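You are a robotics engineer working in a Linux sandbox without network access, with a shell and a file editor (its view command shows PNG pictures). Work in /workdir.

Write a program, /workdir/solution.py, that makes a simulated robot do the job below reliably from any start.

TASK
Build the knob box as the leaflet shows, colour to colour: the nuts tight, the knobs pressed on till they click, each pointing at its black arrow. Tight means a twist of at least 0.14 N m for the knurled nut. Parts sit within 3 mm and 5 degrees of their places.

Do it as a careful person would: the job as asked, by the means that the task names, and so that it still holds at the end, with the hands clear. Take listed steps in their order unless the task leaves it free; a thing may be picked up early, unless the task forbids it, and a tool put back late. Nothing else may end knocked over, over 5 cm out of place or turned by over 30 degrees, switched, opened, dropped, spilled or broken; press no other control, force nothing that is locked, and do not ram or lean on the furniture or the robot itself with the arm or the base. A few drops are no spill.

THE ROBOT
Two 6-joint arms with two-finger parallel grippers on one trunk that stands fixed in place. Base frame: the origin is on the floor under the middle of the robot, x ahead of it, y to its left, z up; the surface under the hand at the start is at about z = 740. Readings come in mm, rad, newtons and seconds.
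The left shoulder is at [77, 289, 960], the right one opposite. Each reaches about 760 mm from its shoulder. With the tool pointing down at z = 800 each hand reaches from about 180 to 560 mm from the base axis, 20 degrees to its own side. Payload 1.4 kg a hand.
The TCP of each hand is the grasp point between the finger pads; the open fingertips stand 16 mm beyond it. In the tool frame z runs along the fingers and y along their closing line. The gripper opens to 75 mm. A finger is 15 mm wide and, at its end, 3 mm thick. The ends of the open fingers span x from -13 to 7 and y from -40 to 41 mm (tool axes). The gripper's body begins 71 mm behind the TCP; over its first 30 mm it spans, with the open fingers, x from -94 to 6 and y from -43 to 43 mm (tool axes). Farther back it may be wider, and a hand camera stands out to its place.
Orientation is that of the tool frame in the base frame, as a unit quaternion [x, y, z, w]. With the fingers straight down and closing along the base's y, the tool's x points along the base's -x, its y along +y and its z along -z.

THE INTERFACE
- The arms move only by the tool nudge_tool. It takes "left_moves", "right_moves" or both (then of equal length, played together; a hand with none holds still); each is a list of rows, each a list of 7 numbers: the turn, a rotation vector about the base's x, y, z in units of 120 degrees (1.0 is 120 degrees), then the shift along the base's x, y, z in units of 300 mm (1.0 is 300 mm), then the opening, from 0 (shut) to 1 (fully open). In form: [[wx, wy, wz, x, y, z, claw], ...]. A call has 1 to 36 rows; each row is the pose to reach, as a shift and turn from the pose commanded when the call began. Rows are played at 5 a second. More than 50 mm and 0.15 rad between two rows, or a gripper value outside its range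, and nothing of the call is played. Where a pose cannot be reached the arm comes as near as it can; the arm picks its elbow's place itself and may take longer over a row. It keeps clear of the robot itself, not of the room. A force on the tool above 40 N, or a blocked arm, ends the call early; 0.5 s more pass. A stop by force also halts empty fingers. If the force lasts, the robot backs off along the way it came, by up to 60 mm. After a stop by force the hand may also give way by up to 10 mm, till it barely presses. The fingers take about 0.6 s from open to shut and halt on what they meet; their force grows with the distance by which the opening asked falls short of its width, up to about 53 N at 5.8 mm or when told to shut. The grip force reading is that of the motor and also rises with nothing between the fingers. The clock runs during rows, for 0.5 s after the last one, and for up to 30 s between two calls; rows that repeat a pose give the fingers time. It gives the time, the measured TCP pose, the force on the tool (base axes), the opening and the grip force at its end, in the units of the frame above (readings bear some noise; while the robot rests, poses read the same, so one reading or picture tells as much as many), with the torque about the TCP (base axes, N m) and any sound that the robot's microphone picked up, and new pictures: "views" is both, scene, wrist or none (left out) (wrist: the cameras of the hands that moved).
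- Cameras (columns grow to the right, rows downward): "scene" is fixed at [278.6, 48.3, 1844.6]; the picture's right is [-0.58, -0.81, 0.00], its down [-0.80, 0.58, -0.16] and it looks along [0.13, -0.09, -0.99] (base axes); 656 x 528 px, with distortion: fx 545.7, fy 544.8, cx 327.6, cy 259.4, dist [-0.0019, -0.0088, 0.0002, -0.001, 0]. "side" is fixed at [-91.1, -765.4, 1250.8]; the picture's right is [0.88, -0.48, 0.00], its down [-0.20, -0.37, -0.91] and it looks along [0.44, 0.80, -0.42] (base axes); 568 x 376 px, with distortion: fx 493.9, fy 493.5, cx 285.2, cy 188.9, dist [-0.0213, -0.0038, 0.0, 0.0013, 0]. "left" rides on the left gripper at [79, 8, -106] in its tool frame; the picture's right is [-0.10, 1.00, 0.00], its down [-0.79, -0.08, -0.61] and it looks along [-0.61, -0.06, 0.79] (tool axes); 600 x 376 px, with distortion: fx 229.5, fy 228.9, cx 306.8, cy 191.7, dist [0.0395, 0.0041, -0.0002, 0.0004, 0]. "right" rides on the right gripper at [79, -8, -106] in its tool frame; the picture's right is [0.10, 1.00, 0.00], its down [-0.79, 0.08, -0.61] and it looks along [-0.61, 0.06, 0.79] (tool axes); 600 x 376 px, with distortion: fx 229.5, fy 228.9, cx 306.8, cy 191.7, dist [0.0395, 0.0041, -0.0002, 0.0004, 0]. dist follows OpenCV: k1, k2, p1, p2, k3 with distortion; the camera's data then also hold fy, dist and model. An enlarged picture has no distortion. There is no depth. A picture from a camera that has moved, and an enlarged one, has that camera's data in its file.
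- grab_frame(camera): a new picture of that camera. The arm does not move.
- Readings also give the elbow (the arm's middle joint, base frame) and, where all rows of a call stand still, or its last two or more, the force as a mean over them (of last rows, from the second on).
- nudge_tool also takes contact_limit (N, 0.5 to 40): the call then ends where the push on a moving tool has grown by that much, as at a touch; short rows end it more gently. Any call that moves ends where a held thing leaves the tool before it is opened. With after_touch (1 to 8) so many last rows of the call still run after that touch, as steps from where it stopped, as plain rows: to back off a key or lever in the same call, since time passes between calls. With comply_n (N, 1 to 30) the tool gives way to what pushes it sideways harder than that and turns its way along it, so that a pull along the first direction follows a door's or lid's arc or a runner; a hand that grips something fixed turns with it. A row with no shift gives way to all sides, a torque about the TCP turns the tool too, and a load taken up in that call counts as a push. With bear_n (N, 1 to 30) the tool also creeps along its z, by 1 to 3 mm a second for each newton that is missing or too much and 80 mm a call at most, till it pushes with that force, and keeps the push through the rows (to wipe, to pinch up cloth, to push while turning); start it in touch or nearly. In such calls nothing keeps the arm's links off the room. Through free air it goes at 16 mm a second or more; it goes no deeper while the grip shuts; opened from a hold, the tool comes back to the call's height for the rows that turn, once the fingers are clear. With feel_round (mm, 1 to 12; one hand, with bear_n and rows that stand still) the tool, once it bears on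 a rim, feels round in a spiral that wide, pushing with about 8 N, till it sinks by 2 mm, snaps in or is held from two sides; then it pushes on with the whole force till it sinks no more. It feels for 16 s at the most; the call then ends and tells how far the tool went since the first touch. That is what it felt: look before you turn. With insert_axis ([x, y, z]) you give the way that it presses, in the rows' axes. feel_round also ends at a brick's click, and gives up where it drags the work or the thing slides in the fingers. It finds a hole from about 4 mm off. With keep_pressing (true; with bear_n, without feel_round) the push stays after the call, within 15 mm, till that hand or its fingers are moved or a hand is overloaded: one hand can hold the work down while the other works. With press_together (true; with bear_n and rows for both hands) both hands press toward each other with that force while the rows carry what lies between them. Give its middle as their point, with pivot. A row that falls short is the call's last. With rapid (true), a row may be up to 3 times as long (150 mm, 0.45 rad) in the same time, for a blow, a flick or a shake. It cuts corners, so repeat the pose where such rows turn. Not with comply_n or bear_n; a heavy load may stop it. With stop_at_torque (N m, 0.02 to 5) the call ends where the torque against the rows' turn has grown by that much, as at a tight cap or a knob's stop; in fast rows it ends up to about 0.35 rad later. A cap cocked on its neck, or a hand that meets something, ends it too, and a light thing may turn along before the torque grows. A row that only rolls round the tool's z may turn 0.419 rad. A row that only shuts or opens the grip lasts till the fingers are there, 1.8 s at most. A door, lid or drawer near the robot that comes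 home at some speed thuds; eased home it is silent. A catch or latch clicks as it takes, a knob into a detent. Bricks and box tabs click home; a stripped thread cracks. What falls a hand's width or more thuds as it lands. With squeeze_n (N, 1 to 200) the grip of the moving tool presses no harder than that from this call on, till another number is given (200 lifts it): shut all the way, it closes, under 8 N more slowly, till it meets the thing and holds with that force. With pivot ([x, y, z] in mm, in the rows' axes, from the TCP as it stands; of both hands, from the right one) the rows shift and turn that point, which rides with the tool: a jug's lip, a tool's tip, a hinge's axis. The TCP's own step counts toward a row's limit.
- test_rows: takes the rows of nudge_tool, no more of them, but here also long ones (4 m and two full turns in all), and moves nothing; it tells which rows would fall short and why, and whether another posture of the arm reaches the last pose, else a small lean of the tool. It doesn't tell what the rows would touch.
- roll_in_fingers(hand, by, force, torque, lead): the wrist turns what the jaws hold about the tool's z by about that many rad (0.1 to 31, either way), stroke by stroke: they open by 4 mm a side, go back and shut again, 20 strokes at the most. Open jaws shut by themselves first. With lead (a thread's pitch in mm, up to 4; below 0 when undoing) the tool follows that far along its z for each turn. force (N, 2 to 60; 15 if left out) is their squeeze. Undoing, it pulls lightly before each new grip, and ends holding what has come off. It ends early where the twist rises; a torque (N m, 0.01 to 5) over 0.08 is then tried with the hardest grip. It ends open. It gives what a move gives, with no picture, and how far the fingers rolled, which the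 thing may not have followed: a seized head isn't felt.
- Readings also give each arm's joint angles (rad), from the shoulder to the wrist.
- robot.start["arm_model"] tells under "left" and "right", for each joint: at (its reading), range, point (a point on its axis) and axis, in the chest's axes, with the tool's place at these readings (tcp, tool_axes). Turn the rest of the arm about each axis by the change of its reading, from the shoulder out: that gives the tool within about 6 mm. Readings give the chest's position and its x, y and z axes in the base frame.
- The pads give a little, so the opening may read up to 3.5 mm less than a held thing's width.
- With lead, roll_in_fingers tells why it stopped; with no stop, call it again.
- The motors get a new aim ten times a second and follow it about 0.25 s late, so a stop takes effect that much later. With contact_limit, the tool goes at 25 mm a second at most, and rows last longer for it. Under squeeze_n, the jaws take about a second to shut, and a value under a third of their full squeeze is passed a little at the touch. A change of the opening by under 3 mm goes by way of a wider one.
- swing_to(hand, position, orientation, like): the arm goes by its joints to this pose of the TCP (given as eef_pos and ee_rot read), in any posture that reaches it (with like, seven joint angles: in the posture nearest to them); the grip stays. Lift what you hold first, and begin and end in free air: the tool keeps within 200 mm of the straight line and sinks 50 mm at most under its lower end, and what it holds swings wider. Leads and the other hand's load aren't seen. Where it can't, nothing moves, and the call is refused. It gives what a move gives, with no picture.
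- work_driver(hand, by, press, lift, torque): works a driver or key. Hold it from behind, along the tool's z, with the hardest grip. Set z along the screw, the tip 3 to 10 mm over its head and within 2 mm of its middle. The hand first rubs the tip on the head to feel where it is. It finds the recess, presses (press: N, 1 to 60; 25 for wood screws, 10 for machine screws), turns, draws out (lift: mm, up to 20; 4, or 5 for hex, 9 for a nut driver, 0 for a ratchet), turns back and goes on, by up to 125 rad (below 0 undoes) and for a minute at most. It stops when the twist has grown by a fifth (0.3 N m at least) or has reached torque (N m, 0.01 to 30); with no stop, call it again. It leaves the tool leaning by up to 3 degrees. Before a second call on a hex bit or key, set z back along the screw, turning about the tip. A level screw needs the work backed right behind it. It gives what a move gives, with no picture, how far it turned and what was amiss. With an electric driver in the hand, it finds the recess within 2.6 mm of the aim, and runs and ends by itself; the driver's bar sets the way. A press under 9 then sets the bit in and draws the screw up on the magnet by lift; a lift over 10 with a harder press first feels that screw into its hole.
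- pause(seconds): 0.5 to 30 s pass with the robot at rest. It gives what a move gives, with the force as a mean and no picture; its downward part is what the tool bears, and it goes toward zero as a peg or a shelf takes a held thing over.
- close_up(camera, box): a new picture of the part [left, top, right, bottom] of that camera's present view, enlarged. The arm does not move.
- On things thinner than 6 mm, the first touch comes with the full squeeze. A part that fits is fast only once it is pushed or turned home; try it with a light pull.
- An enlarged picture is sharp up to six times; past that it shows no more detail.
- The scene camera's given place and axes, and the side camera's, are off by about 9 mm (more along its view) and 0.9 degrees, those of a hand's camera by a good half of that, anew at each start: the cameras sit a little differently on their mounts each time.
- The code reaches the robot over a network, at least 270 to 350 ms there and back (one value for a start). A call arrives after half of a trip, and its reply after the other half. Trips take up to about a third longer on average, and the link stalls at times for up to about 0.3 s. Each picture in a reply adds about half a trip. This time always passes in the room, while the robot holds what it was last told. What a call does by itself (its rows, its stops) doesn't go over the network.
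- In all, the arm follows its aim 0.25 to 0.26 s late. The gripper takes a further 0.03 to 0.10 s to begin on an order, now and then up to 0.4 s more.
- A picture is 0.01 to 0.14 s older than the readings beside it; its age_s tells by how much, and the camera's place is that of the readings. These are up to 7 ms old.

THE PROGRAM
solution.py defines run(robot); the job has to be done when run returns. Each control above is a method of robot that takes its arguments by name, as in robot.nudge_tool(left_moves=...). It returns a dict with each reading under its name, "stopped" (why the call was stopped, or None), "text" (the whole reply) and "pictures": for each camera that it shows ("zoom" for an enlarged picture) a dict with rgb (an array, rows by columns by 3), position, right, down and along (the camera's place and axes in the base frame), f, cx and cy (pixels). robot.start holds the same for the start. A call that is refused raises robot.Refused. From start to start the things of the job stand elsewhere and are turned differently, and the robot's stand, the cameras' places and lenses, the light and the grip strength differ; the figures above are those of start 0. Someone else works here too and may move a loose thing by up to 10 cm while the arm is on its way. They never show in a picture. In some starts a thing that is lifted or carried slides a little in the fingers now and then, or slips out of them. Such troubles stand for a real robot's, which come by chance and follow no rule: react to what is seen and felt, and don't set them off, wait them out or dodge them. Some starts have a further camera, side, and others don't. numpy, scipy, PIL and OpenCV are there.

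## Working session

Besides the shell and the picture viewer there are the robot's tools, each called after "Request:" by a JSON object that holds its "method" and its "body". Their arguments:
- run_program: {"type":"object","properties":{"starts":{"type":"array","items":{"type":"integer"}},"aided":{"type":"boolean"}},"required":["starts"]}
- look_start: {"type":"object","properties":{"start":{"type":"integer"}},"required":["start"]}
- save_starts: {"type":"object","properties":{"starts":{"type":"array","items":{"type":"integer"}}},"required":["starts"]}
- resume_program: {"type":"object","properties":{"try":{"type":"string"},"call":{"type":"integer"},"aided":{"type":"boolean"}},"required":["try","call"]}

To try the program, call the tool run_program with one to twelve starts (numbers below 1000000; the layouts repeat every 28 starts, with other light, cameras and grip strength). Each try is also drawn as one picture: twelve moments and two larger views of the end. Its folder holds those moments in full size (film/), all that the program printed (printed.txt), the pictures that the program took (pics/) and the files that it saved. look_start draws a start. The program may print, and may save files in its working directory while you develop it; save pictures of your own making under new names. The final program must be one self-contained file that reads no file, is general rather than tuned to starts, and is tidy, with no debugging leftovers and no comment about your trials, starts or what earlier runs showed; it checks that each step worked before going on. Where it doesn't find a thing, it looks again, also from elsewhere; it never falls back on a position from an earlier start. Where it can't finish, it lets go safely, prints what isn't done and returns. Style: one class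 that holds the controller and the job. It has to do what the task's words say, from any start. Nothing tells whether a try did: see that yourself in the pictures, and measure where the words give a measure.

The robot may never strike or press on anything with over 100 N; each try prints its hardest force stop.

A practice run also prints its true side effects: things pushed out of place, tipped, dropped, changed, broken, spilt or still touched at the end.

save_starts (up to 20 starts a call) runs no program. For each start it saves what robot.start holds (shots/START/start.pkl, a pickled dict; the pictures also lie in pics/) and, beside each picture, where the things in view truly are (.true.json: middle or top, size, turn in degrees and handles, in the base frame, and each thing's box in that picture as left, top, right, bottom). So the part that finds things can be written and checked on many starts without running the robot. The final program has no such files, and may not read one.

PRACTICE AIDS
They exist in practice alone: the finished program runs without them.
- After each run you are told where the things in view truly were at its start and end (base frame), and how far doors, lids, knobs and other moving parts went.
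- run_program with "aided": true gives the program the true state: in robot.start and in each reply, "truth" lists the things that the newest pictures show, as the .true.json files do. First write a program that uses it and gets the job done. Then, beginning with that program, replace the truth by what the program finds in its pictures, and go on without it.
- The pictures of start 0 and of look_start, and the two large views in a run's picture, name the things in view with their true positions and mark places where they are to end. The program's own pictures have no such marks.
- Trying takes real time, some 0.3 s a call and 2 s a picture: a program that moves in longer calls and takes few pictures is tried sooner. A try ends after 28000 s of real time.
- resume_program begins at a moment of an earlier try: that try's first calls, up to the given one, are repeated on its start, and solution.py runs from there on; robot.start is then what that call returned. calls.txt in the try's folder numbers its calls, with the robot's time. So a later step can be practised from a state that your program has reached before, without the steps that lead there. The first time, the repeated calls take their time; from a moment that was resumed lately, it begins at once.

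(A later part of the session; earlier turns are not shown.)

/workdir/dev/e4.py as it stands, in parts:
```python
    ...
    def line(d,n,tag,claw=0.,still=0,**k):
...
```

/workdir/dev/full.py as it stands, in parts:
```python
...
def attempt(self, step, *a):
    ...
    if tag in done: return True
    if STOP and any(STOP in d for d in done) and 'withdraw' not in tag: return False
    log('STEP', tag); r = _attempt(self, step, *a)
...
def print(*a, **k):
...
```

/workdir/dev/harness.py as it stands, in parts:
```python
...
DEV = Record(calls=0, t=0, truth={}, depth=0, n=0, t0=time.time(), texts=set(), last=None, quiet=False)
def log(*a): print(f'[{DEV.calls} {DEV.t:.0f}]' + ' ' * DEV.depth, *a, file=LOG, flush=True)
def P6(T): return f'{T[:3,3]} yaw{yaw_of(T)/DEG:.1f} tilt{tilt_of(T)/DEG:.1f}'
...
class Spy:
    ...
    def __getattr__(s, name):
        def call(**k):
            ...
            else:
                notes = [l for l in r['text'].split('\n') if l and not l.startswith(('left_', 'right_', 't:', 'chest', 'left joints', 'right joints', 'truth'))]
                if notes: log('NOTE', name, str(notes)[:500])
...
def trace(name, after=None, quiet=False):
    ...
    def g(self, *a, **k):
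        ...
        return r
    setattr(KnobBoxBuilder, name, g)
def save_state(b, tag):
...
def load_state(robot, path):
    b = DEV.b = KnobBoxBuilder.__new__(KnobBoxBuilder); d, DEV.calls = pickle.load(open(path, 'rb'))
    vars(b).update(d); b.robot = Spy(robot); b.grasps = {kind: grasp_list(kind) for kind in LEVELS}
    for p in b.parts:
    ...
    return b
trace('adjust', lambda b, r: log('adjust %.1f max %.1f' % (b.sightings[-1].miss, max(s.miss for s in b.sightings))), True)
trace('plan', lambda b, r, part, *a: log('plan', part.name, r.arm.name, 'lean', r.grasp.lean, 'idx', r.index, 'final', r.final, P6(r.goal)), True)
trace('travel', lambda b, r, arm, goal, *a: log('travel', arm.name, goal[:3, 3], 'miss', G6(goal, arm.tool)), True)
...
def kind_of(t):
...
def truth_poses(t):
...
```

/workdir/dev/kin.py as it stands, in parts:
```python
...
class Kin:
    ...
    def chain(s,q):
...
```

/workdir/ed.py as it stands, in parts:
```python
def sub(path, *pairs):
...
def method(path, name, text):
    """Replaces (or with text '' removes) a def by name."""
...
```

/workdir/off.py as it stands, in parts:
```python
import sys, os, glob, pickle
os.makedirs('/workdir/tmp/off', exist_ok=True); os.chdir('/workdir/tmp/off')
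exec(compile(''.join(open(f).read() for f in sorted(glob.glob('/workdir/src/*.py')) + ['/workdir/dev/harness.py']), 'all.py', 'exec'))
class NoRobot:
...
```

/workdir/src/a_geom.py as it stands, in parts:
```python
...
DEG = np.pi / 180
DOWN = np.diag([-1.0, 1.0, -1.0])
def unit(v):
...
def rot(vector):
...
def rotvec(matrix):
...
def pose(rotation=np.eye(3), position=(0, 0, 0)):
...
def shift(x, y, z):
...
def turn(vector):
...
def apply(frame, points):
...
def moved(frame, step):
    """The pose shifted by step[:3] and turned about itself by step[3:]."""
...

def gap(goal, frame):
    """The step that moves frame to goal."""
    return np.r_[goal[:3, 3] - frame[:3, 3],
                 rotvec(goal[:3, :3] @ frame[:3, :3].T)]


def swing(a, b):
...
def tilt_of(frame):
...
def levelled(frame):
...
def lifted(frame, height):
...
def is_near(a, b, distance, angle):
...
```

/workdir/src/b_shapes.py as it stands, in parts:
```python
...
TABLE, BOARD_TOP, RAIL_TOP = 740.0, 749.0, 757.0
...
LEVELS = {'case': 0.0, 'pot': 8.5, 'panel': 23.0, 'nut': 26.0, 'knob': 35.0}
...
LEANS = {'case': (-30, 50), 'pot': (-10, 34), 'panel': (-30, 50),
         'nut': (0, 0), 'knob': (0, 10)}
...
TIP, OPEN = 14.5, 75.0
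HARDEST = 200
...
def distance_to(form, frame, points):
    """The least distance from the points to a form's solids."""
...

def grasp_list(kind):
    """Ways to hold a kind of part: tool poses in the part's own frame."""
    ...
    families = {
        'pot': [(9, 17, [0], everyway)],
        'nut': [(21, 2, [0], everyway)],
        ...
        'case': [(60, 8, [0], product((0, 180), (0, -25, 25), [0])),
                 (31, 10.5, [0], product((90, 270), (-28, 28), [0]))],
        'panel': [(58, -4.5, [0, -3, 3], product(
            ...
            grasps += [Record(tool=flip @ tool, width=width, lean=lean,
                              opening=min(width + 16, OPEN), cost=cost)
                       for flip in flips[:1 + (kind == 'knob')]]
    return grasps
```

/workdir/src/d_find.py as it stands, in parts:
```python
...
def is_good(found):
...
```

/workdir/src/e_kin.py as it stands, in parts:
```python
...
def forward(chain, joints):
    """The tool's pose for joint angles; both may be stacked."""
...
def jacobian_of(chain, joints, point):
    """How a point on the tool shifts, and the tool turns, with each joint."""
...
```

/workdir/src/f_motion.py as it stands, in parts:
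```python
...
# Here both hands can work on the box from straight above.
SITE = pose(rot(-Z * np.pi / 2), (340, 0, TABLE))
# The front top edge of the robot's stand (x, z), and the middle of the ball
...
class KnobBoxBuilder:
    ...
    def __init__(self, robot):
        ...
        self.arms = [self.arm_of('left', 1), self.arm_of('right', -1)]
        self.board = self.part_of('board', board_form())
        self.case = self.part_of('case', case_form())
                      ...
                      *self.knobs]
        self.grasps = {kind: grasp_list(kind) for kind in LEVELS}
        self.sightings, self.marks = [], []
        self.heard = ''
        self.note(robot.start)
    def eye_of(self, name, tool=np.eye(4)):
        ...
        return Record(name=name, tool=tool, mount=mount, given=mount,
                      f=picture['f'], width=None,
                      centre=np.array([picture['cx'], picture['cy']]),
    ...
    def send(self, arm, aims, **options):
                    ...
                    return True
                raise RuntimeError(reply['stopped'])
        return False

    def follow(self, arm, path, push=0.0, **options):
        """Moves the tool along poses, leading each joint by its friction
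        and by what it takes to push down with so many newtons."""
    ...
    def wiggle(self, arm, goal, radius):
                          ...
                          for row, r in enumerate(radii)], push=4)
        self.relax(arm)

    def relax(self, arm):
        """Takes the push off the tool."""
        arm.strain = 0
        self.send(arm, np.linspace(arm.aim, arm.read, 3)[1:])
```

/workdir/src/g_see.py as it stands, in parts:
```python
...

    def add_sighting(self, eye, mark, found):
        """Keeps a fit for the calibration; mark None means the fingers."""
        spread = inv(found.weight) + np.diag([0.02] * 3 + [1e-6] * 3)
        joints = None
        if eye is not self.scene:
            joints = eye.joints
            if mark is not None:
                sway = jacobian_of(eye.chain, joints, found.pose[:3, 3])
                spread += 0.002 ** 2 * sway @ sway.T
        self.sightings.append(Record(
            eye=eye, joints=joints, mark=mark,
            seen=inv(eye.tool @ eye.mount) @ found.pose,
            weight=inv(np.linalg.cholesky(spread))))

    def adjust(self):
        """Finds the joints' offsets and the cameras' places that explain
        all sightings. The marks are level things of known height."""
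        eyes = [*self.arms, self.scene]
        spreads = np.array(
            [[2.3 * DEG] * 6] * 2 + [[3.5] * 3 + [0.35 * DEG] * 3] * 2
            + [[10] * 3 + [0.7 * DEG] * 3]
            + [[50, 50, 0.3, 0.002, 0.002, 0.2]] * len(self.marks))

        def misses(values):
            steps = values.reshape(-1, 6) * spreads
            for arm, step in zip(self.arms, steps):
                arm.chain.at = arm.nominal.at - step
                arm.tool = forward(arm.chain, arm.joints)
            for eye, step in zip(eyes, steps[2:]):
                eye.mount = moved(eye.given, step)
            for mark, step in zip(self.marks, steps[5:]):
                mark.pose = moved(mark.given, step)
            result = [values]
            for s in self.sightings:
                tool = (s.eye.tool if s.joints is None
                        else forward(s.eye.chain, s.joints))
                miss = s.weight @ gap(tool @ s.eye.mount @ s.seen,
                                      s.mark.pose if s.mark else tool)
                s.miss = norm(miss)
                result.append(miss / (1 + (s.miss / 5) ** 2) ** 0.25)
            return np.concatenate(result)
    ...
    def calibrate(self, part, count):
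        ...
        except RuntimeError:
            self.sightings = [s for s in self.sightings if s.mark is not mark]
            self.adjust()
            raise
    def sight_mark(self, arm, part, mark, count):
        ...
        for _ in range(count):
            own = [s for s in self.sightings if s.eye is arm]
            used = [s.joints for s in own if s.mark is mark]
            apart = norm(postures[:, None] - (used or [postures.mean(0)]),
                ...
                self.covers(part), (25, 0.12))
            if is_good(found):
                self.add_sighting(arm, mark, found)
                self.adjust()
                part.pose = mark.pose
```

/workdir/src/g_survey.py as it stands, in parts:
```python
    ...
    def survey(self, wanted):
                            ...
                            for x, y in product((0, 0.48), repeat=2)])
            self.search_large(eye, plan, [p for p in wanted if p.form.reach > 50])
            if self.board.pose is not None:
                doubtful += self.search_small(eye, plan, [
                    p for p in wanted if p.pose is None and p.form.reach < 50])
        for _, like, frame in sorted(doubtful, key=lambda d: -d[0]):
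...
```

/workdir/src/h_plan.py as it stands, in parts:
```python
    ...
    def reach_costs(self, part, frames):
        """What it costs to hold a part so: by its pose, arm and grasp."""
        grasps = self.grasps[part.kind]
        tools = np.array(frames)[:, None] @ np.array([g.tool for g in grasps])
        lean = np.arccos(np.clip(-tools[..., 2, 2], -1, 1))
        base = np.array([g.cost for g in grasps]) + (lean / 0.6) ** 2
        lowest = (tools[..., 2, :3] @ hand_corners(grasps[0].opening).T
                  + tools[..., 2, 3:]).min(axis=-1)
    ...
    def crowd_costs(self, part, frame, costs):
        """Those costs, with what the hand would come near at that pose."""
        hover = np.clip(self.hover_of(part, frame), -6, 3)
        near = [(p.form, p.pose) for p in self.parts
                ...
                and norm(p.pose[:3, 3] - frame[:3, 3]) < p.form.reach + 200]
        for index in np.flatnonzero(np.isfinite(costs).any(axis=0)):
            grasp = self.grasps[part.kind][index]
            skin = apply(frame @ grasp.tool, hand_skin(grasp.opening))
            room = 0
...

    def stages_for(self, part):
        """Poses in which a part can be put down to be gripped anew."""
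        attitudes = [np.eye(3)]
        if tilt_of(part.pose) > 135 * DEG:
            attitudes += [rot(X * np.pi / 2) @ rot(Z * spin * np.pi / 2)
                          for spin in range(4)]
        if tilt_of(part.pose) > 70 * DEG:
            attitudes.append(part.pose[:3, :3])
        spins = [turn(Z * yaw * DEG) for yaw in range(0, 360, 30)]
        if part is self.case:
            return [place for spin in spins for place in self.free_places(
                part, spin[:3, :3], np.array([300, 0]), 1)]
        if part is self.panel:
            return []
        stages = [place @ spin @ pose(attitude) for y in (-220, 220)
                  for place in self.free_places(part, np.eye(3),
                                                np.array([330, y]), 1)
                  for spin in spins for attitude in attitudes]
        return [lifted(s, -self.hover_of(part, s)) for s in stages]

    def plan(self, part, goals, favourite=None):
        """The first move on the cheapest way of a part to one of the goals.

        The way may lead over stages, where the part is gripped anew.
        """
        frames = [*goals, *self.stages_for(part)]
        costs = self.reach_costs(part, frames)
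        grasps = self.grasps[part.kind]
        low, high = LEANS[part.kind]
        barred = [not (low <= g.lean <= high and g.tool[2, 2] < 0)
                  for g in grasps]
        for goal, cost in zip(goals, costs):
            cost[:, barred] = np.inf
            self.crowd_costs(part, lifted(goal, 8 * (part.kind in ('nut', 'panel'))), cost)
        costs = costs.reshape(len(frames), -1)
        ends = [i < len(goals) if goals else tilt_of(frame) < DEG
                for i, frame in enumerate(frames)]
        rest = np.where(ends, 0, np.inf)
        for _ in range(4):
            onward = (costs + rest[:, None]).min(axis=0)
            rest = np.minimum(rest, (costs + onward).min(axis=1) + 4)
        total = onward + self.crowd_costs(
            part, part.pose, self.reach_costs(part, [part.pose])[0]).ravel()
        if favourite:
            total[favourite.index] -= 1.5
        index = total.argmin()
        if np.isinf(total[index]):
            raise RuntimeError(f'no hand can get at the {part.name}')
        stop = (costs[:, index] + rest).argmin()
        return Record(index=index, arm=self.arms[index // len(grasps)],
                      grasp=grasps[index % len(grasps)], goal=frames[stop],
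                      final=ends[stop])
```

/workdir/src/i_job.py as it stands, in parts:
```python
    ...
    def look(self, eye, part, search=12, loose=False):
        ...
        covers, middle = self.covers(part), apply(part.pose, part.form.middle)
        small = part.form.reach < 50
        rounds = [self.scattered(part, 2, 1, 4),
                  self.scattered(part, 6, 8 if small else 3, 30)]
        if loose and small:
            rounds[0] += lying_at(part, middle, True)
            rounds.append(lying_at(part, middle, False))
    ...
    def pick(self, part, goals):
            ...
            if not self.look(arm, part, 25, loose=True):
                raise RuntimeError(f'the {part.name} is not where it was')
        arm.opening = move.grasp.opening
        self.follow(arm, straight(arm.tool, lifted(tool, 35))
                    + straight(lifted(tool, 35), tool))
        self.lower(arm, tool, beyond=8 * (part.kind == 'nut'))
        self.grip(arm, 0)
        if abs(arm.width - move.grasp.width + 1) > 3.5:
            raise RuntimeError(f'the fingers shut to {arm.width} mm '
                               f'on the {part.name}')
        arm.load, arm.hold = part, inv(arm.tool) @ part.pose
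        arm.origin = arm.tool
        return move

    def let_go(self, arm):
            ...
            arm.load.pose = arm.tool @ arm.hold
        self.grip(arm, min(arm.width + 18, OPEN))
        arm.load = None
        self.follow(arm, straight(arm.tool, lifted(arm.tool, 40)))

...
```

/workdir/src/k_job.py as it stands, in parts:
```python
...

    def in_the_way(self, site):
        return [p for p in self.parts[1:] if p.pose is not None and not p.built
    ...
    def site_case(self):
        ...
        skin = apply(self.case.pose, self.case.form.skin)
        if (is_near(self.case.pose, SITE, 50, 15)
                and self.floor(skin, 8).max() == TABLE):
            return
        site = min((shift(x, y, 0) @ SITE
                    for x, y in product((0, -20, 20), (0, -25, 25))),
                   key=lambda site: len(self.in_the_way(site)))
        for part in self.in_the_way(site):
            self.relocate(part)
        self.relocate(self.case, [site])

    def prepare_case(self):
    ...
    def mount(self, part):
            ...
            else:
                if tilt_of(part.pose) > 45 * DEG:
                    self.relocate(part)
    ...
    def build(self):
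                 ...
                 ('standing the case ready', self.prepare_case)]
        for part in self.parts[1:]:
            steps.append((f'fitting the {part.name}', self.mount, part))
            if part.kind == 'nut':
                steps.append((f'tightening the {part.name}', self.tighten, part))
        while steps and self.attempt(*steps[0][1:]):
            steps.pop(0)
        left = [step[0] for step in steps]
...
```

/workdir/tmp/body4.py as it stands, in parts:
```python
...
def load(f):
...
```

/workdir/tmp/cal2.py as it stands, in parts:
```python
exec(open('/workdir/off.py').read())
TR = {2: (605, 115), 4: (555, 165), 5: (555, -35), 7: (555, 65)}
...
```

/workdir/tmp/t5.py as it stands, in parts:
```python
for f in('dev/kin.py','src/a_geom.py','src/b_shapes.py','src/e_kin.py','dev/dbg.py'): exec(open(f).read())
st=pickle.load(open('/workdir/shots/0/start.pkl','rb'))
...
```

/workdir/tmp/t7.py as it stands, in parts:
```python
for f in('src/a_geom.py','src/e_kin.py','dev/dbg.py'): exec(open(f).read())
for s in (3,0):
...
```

```bash
cd /workdir && cat > tmp/e1.py <<'EOF'
import sys; sys.path.insert(0, '/workdir')
from ed import *
method('src/a_geom.py', 'gap', '''
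def gap(goal, frame):
    """The step that moves frame to goal; both may be stacked."""
    turned = goal[..., :3, :3] @ np.swapaxes(frame[..., :3, :3], -1, -2)
    return np.concatenate([(goal - frame)[..., :3, 3], rotvec(turned)], -1)
''')
method('src/g_see.py', 'add_sighting', '''
    def add_sighting(self, eye, mark, found):
        """Keeps a fit for the calibration; mark None means the fingers."""
        spread = inv(found.weight) + np.diag([0.02] * 3 + [1e-6] * 3)
        if eye is not self.scene and mark is not None:
            sway = jacobian_of(eye.chain, eye.joints, found.pose[:3, 3])
            spread += 0.002 ** 2 * sway @ sway.T
        eye.sightings.append(Record(
            joints=eye.joints, mark=mark,
            seen=inv(eye.tool @ eye.mount) @ found.pose,
            weight=inv(np.linalg.cholesky(spread))))

    def misses_of(self, eye):
        """How far a camera's sightings are off; outliers count less."""
        if not eye.sightings:
            return []
        joints, marks, seen, weights = zip(
            *((s.joints, s.mark, s.seen, s.weight) for s in eye.sightings))
        tools = (np.array([eye.tool] * len(marks)) if eye is self.scene
                 else forward(eye.chain, joints))
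        goals = [mark.pose if mark else tool for mark, tool in zip(marks, tools)]
        misses = weights @ gap(tools @ eye.mount @ seen, np.array(goals))[..., None]
        sizes = norm(misses, axis=1, keepdims=True)
        return (misses / (1 + (sizes / 5) ** 2) ** 0.25).ravel()
''')
method('src/g_see.py', 'adjust', '''
    def adjust(self):
        """Finds the arms' offsets and the cameras' places that explain all
        sightings. The marks are level things of known height."""
        spreads = np.array(
            [np.array([1, 1, 1, 3, 2.5, 2.5]) * DEG] * 2
            + [[15, 8, 5, 1, 1, 3]] * 2 + [[3.5] * 3 + [0.35 * DEG] * 3] * 2
            + [[8] * 3 + [0.6 * DEG] * 3]
            + [[50, 50, 0.3, 0.002, 0.002, 0.2]] * len(self.marks))

        def misses(values):
            steps = values.reshape(-1, 6) * spreads
            for arm, offsets, shifts in zip(self.arms, steps, steps[2:]):
                arm.chain.at = arm.nominal.at - offsets
                arm.chain.foot = arm.nominal.foot + shifts[:3]
                arm.chain.wrist = arm.nominal.wrist + shifts[3:]
                arm.tool = forward(arm.chain, arm.joints)
            for eye, step in zip(self.eyes, steps[4:]):
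                eye.mount = moved(eye.given, step)
            for mark, step in zip(self.marks, steps[7:]):
                mark.pose = moved(mark.given, step)
            return np.concatenate([values, *map(self.misses_of, self.eyes)])

        misses(least_squares(misses, np.zeros(spreads.size), method='lm',
                             ftol=1e-3).x)
''')
sub('src/g_see.py', """            self.sightings = [s for s in self.sightings if s.mark is not mark]
""", """            for eye in self.eyes:
                eye.sightings = [s for s in eye.sightings if s.mark is not mark]
""", """            own = [s for s in self.sightings if s.eye is arm]
""", """            own = arm.sightings
""")
sub('src/f_motion.py', "        self.sightings, self.marks = [], []\n", "        self.marks = []\n",
"        self.board = self.part_of", "        self.eyes = [*self.arms, self.scene]\n        self.board = self.part_of",
"f=picture['f'], width=None,", "f=picture['f'], joints=None, sightings=[],",
"""                raise RuntimeError(reply['stopped'])
""", """                raise RuntimeError(reply['stopped'])
            if 'out of reach' in reply['text']:
                self.swing(arm, arm.read)
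                raise RuntimeError(f'the {arm.name} arm fell short')
""")
sub('dev/harness.py', "trace('adjust', lambda b, r: log('adjust %.1f max %.1f' % (b.sightings[-1].miss, max(s.miss for s in b.sightings))), True)\n",
 "trace('calibrate', lambda b, r, *a: log('CAL', [norm(np.reshape(b.misses_of(e), (-1, 6)), axis=1) for e in b.eyes], P6(b.board.pose)), True)\n",
 "'right joints', 'truth'))", "'right joints', 'truth', 'stops so'))")
sub('src/b_shapes.py', "'pot': [(9, 17, [0], everyway)]", "'pot': [(9, 18.3, [0], everyway)]",
"(31, 10.5, [0], product((90, 270), (-28, 28), [0]))]", "(31, 10.5, [0], product((90, 270), [0], [0]))]",
"""                              opening=min(width + 16, OPEN), cost=cost)
""", """                              opening=min(width + 16, OPEN), cost=cost,
                              touch=height in (2, 10.5, 0.4))
""")
sub('src/h_plan.py', "np.clip(self.hover_of(part, frame), -6, 3)", "np.clip(self.hover_of(part, frame), -6, 0)",
"""        stages = [place @ spin @ pose(attitude) for y in (-220, 220)
                  for place in self.free_places(part, np.eye(3),
                                                np.array([330, y]), 1)
""", """        stages = [place @ spin @ pose(attitude)
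                  for wish in np.array([(330, -220), (330, 220), (250, 0)])
                  for place in self.free_places(part, np.eye(3), wish, 1)
""", """            return [place for spin in spins for place in self.free_places(
                part, spin[:3, :3], np.array([300, 0]), 1)]
""", """            return [place for spin in spins for place in self.free_places(
                part, spin[:3, :3], SITE[:2, 3], 1)]
""")
sub('src/i_job.py', """        self.lower(arm, tool, beyond=8 * (part.kind == 'nut'))
        self.grip(arm, 0)
""", """        if move.grasp.touch and tilt_of(part.pose) < 10 * DEG:
            self.lower(arm, tool, beyond=8)
        else:
            self.settle(arm, tool)
        self.grip(arm, 0, HARDEST if part is self.case else 30)
""", """        if is_good(found):
            part.pose = found.pose
""", """        if is_good(found):
            flat = loose and tilt_of(found.pose) < 3 * DEG
            part.pose = levelled(found.pose) if flat else found.pose
""", """        self.grip(arm, min(arm.width + 18, OPEN))
        arm.load = None
""", """        self.grip(arm, min(arm.width + 18, OPEN))
        arm.load = None
""")
sub('src/k_job.py', """                self.grip(arm, 0)
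                if arm.width > 3:
                    self.travel(arm, lifted(arm.origin, 15))
                    self.lower(arm, arm.origin, 15, 5)
            if arm.opening == 0:
                self.let_go(arm)
""", """                self.relax(arm)
            if arm.opening == 0 and arm.width > 3:
                if arm.load:
                    self.travel(arm, lifted(arm.origin, 15))
                    self.lower(arm, arm.origin, 15, 5)
                self.let_go(arm)
            arm.load = None
""", """        site = min((shift(x, y, 0) @ SITE
                    for x, y in product((0, -20, 20), (0, -25, 25))),
                   key=lambda site: len(self.in_the_way(site)))
        for part in self.in_the_way(site):
            self.relocate(part)
        self.relocate(self.case, [site])
""", """        for part in self.parts[1:]:
            if part.pose is not None and distance_to(
                    self.case.form, SITE, apply(part.pose, part.form.skin)) < 28:
                self.relocate(part)
        self.relocate(self.case, [SITE])
""", "is_near(self.case.pose, SITE, 50, 15)", "is_near(self.case.pose, SITE, 40, 12)", "self.floor(skin, 8)", "self.floor(skin, 4)")
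method('src/k_job.py', 'in_the_way', '')
sub('src/f_motion.py', "(340, 0, TABLE)", "(345, 0, TABLE)")
EOF
python3 tmp/e1.py; cat > dry.py <<'EOF'
exec(open('/workdir/off.py').read())
def pick(self, part, goals):
    m = self.plan(part, goals); OUT.append(f"{part.name.replace('yellow','y').replace('green','g').replace('blue','b').replace('red','r').replace(' ','')}:{m.arm.name[0]}{m.grasp.lean}" + ('P' if m.grasp.width == 31 else '') + ('' if m.final else '>')); return m
def put_down(self, arm, frame): CUR[0].pose = frame
def bring(self, part, goals, f=KnobBoxBuilder.bring): CUR[0] = part; return f(self, part, goals)
def fit_in(self, part): self.bring(part, [self.seat_of(part) @ turn(Z * s * DEG) for s in range(0, 360, 60 if part.kind == 'nut' else 360)])
for f in (pick, put_down, bring, fit_in): setattr(KnobBoxBuilder, f.__name__, f)
KnobBoxBuilder.sits_right = lambda *a: True; CUR = [0]
import json
for n in sys.argv[1:]:
    NoRobot.start = pickle.load(open(f'/workdir/shots/{n}/start.pkl', 'rb')); b = DEV.b = KnobBoxBuilder(NoRobot); OUT = []; t0 = time.process_time()
    tr = {}
    for f in glob.glob(f'/workdir/shots/{n}/**/*.true.json', recursive=True):
        d = json.load(open(f))
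        for t in (d if isinstance(d, list) else d.get('things', d.get('truth'))): tr[(t['name'], tuple(t['centre']))] = t
    nuts = iter(b.nuts); G = {}
    for t in sorted(tr.values(), key=lambda t: -t['centre'][1]):
        k = kind_of(t)
        if k: p = next(nuts) if k == 'nut' else [p for p in [b.board, *b.parts] if p.kind == k and t['name'].startswith(p.colour)][0]; G[p.name] = truth_poses(t); p.pose = G[p.name][0]
    if b.panel.pose is None: b.panel.pose = b.board.pose @ shift(0, -12, 17)
    b.board.pose = levelled(b.panel.pose) @ shift(0, 12, 0); b.board.pose[2, 3] = TABLE
    for p in b.parts:
        p.clicked = True
        if p.name in G and p is not b.panel: p.pose = min(G[p.name], key=lambda f: abs(b.hover_of(p, f)))
    for p in b.parts[1:]:
        try:
            if p.pose is None: OUT.append(p.name + '?'); b.add_to_box(p); continue
            b.mount(p)
            if p.kind == 'nut': a, f, l = b.sweep_for(p); b.add_to_box(p); n == '0' and print(a.name, (f - l) / DEG)
        except RuntimeError as e: OUT.append(f'!!{e}'); b.add_to_box(p)
    print(n, ' '.join(OUT), '%.0fs' % (time.process_time() - t0), flush=True)
EOF
export OMP_NUM_THREADS=1 OPENBLAS_NUM_THREADS=1; (python3 dry.py 0 1 2 3 4 5 6 7 8 9 > tmp/o1 2>&1) & (python3 dry.py 10 11 12 13 14 15 16 17 18 19 > tmp/o2 2>&1); wait; cat tmp/o1 tmp/o2 | cut -c1-330
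```

```text
left 230.0
left 230.0
right 230.0
right 230.00000000000003
0 bpot:l0 case:r-10 rpot:r40> rpot:l0 ypot:l0 gpot:l0 bpot:l0 panel:l20 rnut:l0 ynut:l27> ynut:l0 gnut:r0 bnut:r0 rknob:r20> rknob:l0 yknob:r10 gknob:r0 bknob:r0 12s
1 yknob:r0 case:l0 rpot:l0 ypot:l27 gpot:l27 bpot:l10 panel:l20 rnut:l0 ynut:l0 gnut:r0 bnut:r0 rknob:r10 yknob:r0 gknob:r0 bknob:r10 9s
2 gknob:l0 case:r10 rpot:l0 ypot:l0 gpot:l0 bpot:l34> bpot:r0 panel:l40 rnut:l0 ynut:l0 !!no hand can get at the green nut bnut:r0 rknob:r20> rknob:r10 yknob:r0 gknob:l0 bknob:r27> bknob:r0 9s
3 rpot:l40> rpot:l0 ypot:l20 gpot:l0 bpot:l20 panel:r27 rnut:l0 ynut:l0 gnut:r0 bnut:r0 rknob:r10 yknob:r0 gknob:r10> gknob:r0 bknob:r0 9s
4 ypot:l0 case:l0 rpot:l0 ypot:l0 gpot:l10 bpot:l27 panel:l10 rnut:l0 ynut:l0 gnut:r0 bnut:r0 rknob:r20> rknob:r10 yknob:r0 gknob:r0 bknob:r27> bknob:r0 11s
5 gpot:l0 case:r0 rpot:l0 ypot:l34> ypot:l0 gpot:l0 bpot:l10 panel:r27 rnut:l0 ynut:l0 gnut:r0 bnut:r0 rknob:r20> rknob:l0 yknob:r0 gknob:r0 bknob:r20> bknob:r0 10s
6 gknob:r0 case:l0 rpot:l0 ypot:l0 gpot:r20 bpot:l0 panel:l50 rnut:l0 ynut:l0 gnut:r0 bnut:r0 rknob:r10 yknob:r0 gknob:r0 bknob:r0 8s
7 rpot:l0 yknob:r0 case:l40P rpot:l0 ypot:l0 gpot:l0 bpot:l27 panel:l27 rnut:l0 ynut:l20> ynut:l0 gnut:r0 bnut:r0 rknob:r10 yknob:r0 gknob:r0 bknob:r10 11s
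8 bpot:l0 case:l0 rpot:l34 ypot:l10 gpot:r45> gpot:r0 bpot:l0 panel:r45 rnut:l20> rnut:l0 ynut:l0 gnut:r0 bnut:r20> bnut:r0 rknob:r20> rknob:r10 yknob:r0 gknob:r0 bknob:r10 10s
9 case:r0 rpot:l20 ypot:l34 gpot:l0 bpot:l0 panel:r27 rnut:l0 ynut:l0 gnut:r0 bnut:r0 rknob:r10 yknob:r0 gknob:r0 bknob:r10 9s
10 gpot:l0 case:r0 rpot:l10 ypot:l0 gpot:l0 bpot:l0 panel:r27 rnut:l0 ynut:l0 gnut:r0 bnut:r0 rknob:r0 yknob:r0 gknob:r0 bknob:r0 9s
11 case:r0 rpot:l27 ypot:l-10 gpot:r10 bpot:l45> bpot:r0 panel:l50 rnut:l0 ynut:l27> ynut:l0 gnut:r0 bnut:r0 rknob:r20> rknob:l0 yknob:r27> yknob:r0 !!no hand can get at the green knob bknob:r0 10s
12 rpot:l0 yknob:r0 case:l10 rpot:l0 ypot:r40> ypot:l0 gpot:l0 bpot:l34 panel:l27 rnut:l0 ynut:l0 gnut:r0 bnut:r0 rknob:r10 yknob:r0 gknob:r0 bknob:r10 9s
13 case:l0> case:r0 rpot:r20 ypot:l45> ypot:l0 gpot:l27 bpot:l10 panel:l50 rnut:l0 ynut:l0 ynut:l0 gnut:r0 bnut:r27> bnut:r0 rknob:r0 yknob:r10 gknob:r0 bknob:r0 9s
14 yknob:l0 case:l34P> case:l0 rpot:l0 ypot:l0 gpot:l10 bpot:l10 panel:l10 rnut:l0 ynut:l0 gnut:r0 bnut:r0 rknob:l27> rknob:l0 yknob:l0 gknob:r0 bknob:l0 11s
15 gpot:l0 yknob:r0 case:l20 rpot:l0 ypot:l27 gpot:l0 bpot:l45> bpot:r0 panel:l50 rnut:l0 !!no hand can get at the yellow nut gnut:r0 bnut:r0 rknob:r10 yknob:r0 gknob:r0 bknob:r20> bknob:r0 9s
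16 yknob:r0 case:l0 rpot:r45> rpot:l0 ypot:l0 gpot:l0 bpot:l20 panel:l50 rnut:l20> rnut:l0 ynut:l20> ynut:l0 gnut:r20> gnut:r0 bnut:r0 rknob:r10 yknob:r0 gknob:r0 bknob:r0 11s
17 case:l0 rpot:l34 ypot:l-10 gpot:l0 bpot:l10 panel:l50 rnut:l0 ynut:l0 gnut:r20> gnut:r0 bnut:r20> bnut:r0 rknob:r27> rknob:l0 yknob:r0 gknob:r0 bknob:r27> bknob:r0 10s
18 yknob:r0 gknob:r0 case:l0 rpot:l0 ypot:l20 gpot:l0 bpot:l10 panel:l20 rnut:l0 ynut:l20> ynut:l0 gnut:r0 bnut:r0 rknob:r10 yknob:r0 gknob:r0 bknob:r0 10s
19 case:r0 rpot:l34 ypot:l0 gpot:l0 bpot:l0 panel:l20 rnut:l0 ynut:l20> ynut:l0 gnut:r0 bnut:r0 rknob:r10 yknob:r10 gknob:r0 bknob:r20> bknob:r0 10s
```

```bash
cd /workdir && cat > tmp/e1.py <<'EOF'
import sys; sys.path.insert(0, '/workdir')
from ed import *
s = open('src/b_shapes.py').read(); s = s[:s.index('def grasp_list')]
open('src/b_shapes.py', 'w').write(s + '''def grasp_of(tool, width, lean, cost, touch=False):
    """A way to hold a part: the tool's pose in the part's own frame. With
    touch, the fingertips go down till they feel the ground."""
    return Record(tool=tool, width=width, opening=min(width + 16, OPEN),
                  lean=lean, cost=cost, touch=touch)


@cache
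def upright_grasps(kind):
    everyway = [(a, 0) for a in range(0, 360, 10)]
    leans = (0, 10, 20, 27, 34, 40, 45, 50, -10, -20, -30)
    # Width, height of the fingertips, touch, cost, side tilts, (azimuth, x).
    families = {
        'pot': [(9, 18.3, False, 0, [0], everyway)],
        'nut': [(21, 2, True, 0, [0], everyway)],
        'knob': [(24, 5, False, 0, [0], everyway)],
        'case': [(60, 8, False, 0, [0], product((0, 180), (0, -25, 25))),
                 (30, 10.5, True, 4, [0], [(90, 0), (270, 0)])],
        'panel': [(58, -4.5, False, 0, [0, -3, 3], product(
            (0, 180), (0, -14, 14, -42, 42, -56, 56, -70, 70))),
            (58, 0.4, True, 5, [0], product((0, 180), (0, -14, 14)))]}
    grasps = []
    for width, height, touch, cost, tilts, places in families[kind]:
        for (azimuth, x), lean, tilt in product(places, leans, tilts):
            corner = np.clip(lean / 20, -1, 1) * (3 if width < 30 else 6)
            rise = (6 - abs(corner)) * abs(np.sin(lean * DEG))
            tool = (shift(x, 0, height + rise) @ turn(Z * azimuth * DEG)
                    @ turn(X * tilt * DEG) @ pose(DOWN) @ turn(-Y * lean * DEG)
                    @ shift(-corner, 0, -TIP))
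            grasps.append(grasp_of(tool, width, lean, cost + (lean / 25) ** 2
                                   + (x / 45) ** 2 + abs(tilt) / 2, touch))
    return grasps


@cache
def tipping_grasps(kind):
    """Grasps across the axis of a round part, from all sides."""
    width, height = {'pot': (9, 22), 'nut': (21, 4), 'knob': (24, 9)}[kind]
    return [grasp_of(shift(0, 0, height) @ turn(Z * azimuth * DEG) @ pose(DOWN)
                     @ turn(-Y * lean * DEG) @ shift(0, 0, 5 - TIP),
                     width, lean, 0)
            for azimuth, lean in product(range(0, 360, 15), range(0, 360, 10))]


def is_small(part):
    return part.form.reach < 50


def lies_over(part):
    return is_small(part) and tilt_of(part.pose) > 45 * DEG


def grasps_of(part):
    return (tipping_grasps if lies_over(part) else upright_grasps)(part.kind)
''')
sub('src/f_motion.py', "        self.grasps = {kind: grasp_list(kind) for kind in LEVELS}\n", "")
sub('dev/harness.py', "; b.grasps = {kind: grasp_list(kind) for kind in LEVELS}", "")
sub('src/h_plan.py', """        grasps = self.grasps[part.kind]
        tools =""", """        grasps = grasps_of(part)
        tools =""", """        base = np.array([g.cost for g in grasps]) + (lean / 0.6) ** 2
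""", """        base = (np.array([g.cost for g in grasps]) + (lean / 0.6) ** 2
                + 10 * np.maximum(tools[..., 2, 0], 0) ** 2)
""", "self.grasps[part.kind][index]", "grasps_of(part)[index]")
method('src/h_plan.py', 'stages_for', '''
    def stages_for(self, part):
        """Poses in which a part can be put down to be gripped anew. One that
        lies over may be let go aslant, to drop onto its face or side."""
        spins = [turn(Z * yaw * DEG) for yaw in range(0, 360, 30)]
        if part is self.panel:
            return []
        if part is self.case:
            return [place for spin in spins for place in self.free_places(
                part, spin[:3, :3], SITE[:2, 3], 1)]
        tilt, hinge = tilt_of(part.pose), unit(np.cross(part.pose[:3, 2], Z))
        attitudes = [np.eye(3)]
        if lies_over(part):
            attitudes = [rot(hinge * (tilt - rest * DEG)) @ part.pose[:3, :3]
                         for rest in (30, 90, 118)]
        stages = [place @ spin @ pose(attitude)
                  for wish in np.array([(330, -220), (330, 220), (250, 0)])
                  for place in self.free_places(part, np.eye(3), wish, 1)
                  for spin in spins for attitude in attitudes]
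        return [lifted(s, -self.hover_of(part, s)) for s in stages]
''')
method('src/h_plan.py', 'plan', '''
    def plan(self, part, goals, favourite=None):
        """The first move on the cheapest way of a part to one of the goals,
        or, with none, to any stage where it comes to stand upright.

        The way may lead over stages, where the part is gripped anew.
        """
        frames = [*goals, *self.stages_for(part)]
        costs, grasps = self.reach_costs(part, frames), grasps_of(part)
        low, high = LEANS[part.kind]
        release = 8 * (part.kind in ('nut', 'panel'))
        for goal, cost in zip(goals, costs):
            cost[:, [not low <= g.lean <= high for g in grasps]] = np.inf
            self.crowd_costs(part, lifted(goal, release), cost)
        costs = costs.reshape(len(frames), -1)
        ends = [i < len(goals) if goals else tilt_of(frame) < 45 * DEG
                for i, frame in enumerate(frames)]
        rest = np.where(ends, 0, np.inf)
        for _ in range(4):
            onward = (costs + rest[:, None]).min(axis=0)
            rest = np.minimum(rest, (costs + onward).min(axis=1) + 4)
        total = onward + self.crowd_costs(
            part, part.pose, self.reach_costs(part, [part.pose])[0]).ravel()
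        if favourite:
            total -= [1.5 * (arm is favourite.arm and grasp is favourite.grasp)
                      for arm in self.arms for grasp in grasps]
        index = total.argmin()
        if np.isinf(total[index]):
            raise RuntimeError(f'no hand can get at the {part.name}')
        stop = (costs[:, index] + rest).argmin()
        return Record(arm=self.arms[index // len(grasps)], goal=frames[stop],
                      grasp=grasps[index % len(grasps)], final=ends[stop])
''')
sub('dev/harness.py', "'idx', r.index, ", "'w', r.grasp.width, ")
sub('src/i_job.py', """        small = part.form.reach < 50
        rounds = [self.scattered(part, 2, 1, 4),
                  self.scattered(part, 6, 8 if small else 3, 30)]
        if loose and small:
""", """        rounds = [self.scattered(part, 2, 1, 4),
                  self.scattered(part, 6, 8 if is_small(part) else 4, 30)]
        if loose and is_small(part):
""")
sub('src/g_survey.py', "[p for p in wanted if p.form.reach > 50]", "[p for p in wanted if not is_small(p)]", "p.form.reach < 50", "is_small(p)")
sub('src/k_job.py', "if tilt_of(part.pose) > 45 * DEG:", "if lies_over(part):")
sub('src/i_job.py', """        self.let_go(arm)
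        part.pose = frame
""", """        self.let_go(arm)
        if tilt_of(frame) < 45 * DEG:
            frame = levelled(frame)
        part.pose = lifted(frame, -self.hover_of(part, frame))
""")
EOF
python3 tmp/e1.py; export OMP_NUM_THREADS=1 OPENBLAS_NUM_THREADS=1; (python3 dry.py 2 7 11 > tmp/o1 2>&1) & (python3 dry.py 13 14 15 > tmp/o2 2>&1); wait; cat tmp/o1 tmp/o2 | cut -c1-330
```

```text
2 gknob:l0 case:r10 rpot:l0 ypot:l0 gpot:l0 bpot:l34> bpot:r0 panel:l40 rnut:l0 ynut:l0 gnut:r80 gnut:l0 bnut:r0 rknob:r20> rknob:r10 yknob:r0 gknob:l0 bknob:r27> bknob:r0 11s
7 rpot:l0 yknob:r0 case:l40 rpot:l0 ypot:l0 gpot:l0 bpot:l27 panel:l27 rnut:l0 ynut:l20> ynut:l0 gnut:r0 bnut:r0 rknob:r10 yknob:r0 gknob:r0 bknob:r10 11s
11 case:r0 rpot:l27 ypot:l-10 gpot:r10 bpot:l45> bpot:r0 panel:l50 rnut:l0 ynut:l27> ynut:l0 gnut:r0 bnut:r0 rknob:r20> rknob:l0 yknob:r27> yknob:r0 gknob:r80 gknob:l0 bknob:r0 10s
13 case:l0> case:r0 rpot:r20 ypot:l45> ypot:l0 gpot:l27 bpot:l10 panel:l50 rnut:l0 !!no hand can get at the yellow nut gnut:r0 bnut:r27> bnut:r0 rknob:r0 yknob:r10 gknob:r0 bknob:r0 9s
14 yknob:l0 case:l34> case:l0 rpot:l0 ypot:l0 gpot:l10 bpot:l10 panel:l10 rnut:l0 ynut:l0 gnut:r0 bnut:r0 rknob:l27> rknob:l0 yknob:l0 gknob:r0 bknob:l0 11s
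15 gpot:l0 yknob:r0 case:l20 rpot:l0 ypot:l27 gpot:l0 bpot:l45> bpot:r0 panel:l50 rnut:l0 ynut:l80 ynut:r0 gnut:r0 bnut:r0 rknob:r10 yknob:r0 gknob:r0 bknob:r20> bknob:r0 10s
```

```bash
cd /workdir && cat > tmp/e1.py <<'EOF'
import sys; sys.path.insert(0, '/workdir')
from ed import *
sub('src/b_shapes.py', "@cache\ndef tipping_grasps", "def tipping_grasps")
method('src/b_shapes.py', 'tipping_grasps', '''
def tipping_grasps(part):
    """Grasps across a round part that lies over, closing on a level line."""
    width, height = {'pot': (9, 22), 'nut': (21, 4), 'knob': (24, 9)}[part.kind]
    upward = np.arctan2(part.pose[2, 1], part.pose[2, 0])
    return [grasp_of(shift(0, 0, height) @ turn(Z * azimuth) @ pose(DOWN)
                     @ turn(-Y * lean * DEG) @ shift(x, 0, depth - TIP),
                     width, lean, 5 - depth)
            for azimuth in (upward, upward + np.pi) for lean in range(0, 360, 10)
            for x, depth in ((0, 5), (0, 3), (3, 2), (-3, 2))]
''')
method('src/b_shapes.py', 'grasps_of', '''
def grasps_of(part):
    return tipping_grasps(part) if lies_over(part) else upright_grasps(part.kind)
''')
sub('src/h_plan.py', """        for index in np.flatnonzero(np.isfinite(costs).any(axis=0)):
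            grasp = grasps_of(part)[index]
""", """        for index, grasp in enumerate(grasps_of(part)):
            if np.isinf(costs[:, index]).all():
                continue
""", """        if favourite:
            total -= [1.5 * (arm is favourite.arm and grasp is favourite.grasp)
                      for arm in self.arms for grasp in grasps]
""", """        if favourite:
            total -= 1.5 * (np.arange(len(total)) == favourite.index)
""", """        return Record(arm=self.arms[index // len(grasps)], goal=frames[stop],
                      grasp=grasps[index % len(grasps)], final=ends[stop])
""", """        return Record(index=index, arm=self.arms[index // len(grasps)],
                      grasp=grasps[index % len(grasps)], goal=frames[stop],
                      final=ends[stop])
""")
sub('src/i_job.py', """                raise RuntimeError(f'the {part.name} is not where it was')
""", """                raise RuntimeError(f'the {part.name} is not where it was')
        else:
            raise RuntimeError(f'the {part.name} looks different each time')
""")
EOF
python3 tmp/e1.py; export OMP_NUM_THREADS=1 OPENBLAS_NUM_THREADS=1; (python3 dry.py 2 11 > tmp/o1 2>&1) & (python3 dry.py 13 15 > tmp/o2 2>&1); wait; cat tmp/o1 tmp/o2 | cut -c1-330; sed -i "s/if STOP and any(STOP in d for d in done) and 'withdraw' not in tag: return False/if STOP and any(STOP in d for d in done) and 'withdraw' not in tag: return True/" dev/full.py; sed -i "s/    setattr(KnobBoxBuilder, name, g)/    g.__name__ = name; setattr(KnobBoxBuilder, name, g)/" dev/harness.py; ./mk ""
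```

```text
2 gknob:l0 case:r10 rpot:l0 ypot:l0 gpot:l0 bpot:l34> bpot:r0 panel:l40 rnut:l0 ynut:l0 gnut:r80 gnut:l0 bnut:r0 rknob:r20> rknob:r10 yknob:r0 gknob:l0 bknob:r27> bknob:r0 10s
11 case:r0 rpot:l27 ypot:l-10 gpot:r10 bpot:l45> bpot:r0 panel:l50 rnut:l0 ynut:l27> ynut:l0 gnut:r0 bnut:r0 rknob:r20> rknob:l0 yknob:r27> yknob:r0 gknob:r80 gknob:l0 bknob:r0 10s
13 case:l0> case:r0 rpot:r20 ypot:l45> ypot:l0 gpot:l27 bpot:l10 panel:l50 rnut:l0 ynut:l350 ynut:l0 gnut:r0 bnut:r27> bnut:r0 rknob:r0 yknob:r10 gknob:r0 bknob:r0 9s
15 gpot:l0 yknob:r0 case:l20 rpot:l0 ypot:l27 gpot:l0 bpot:l45> bpot:r0 panel:l50 rnut:l0 ynut:l80 ynut:r0 gnut:r0 bnut:r0 rknob:r10 yknob:r0 gknob:r0 bknob:r20> bknob:r0 10s
2050 solution.py
```

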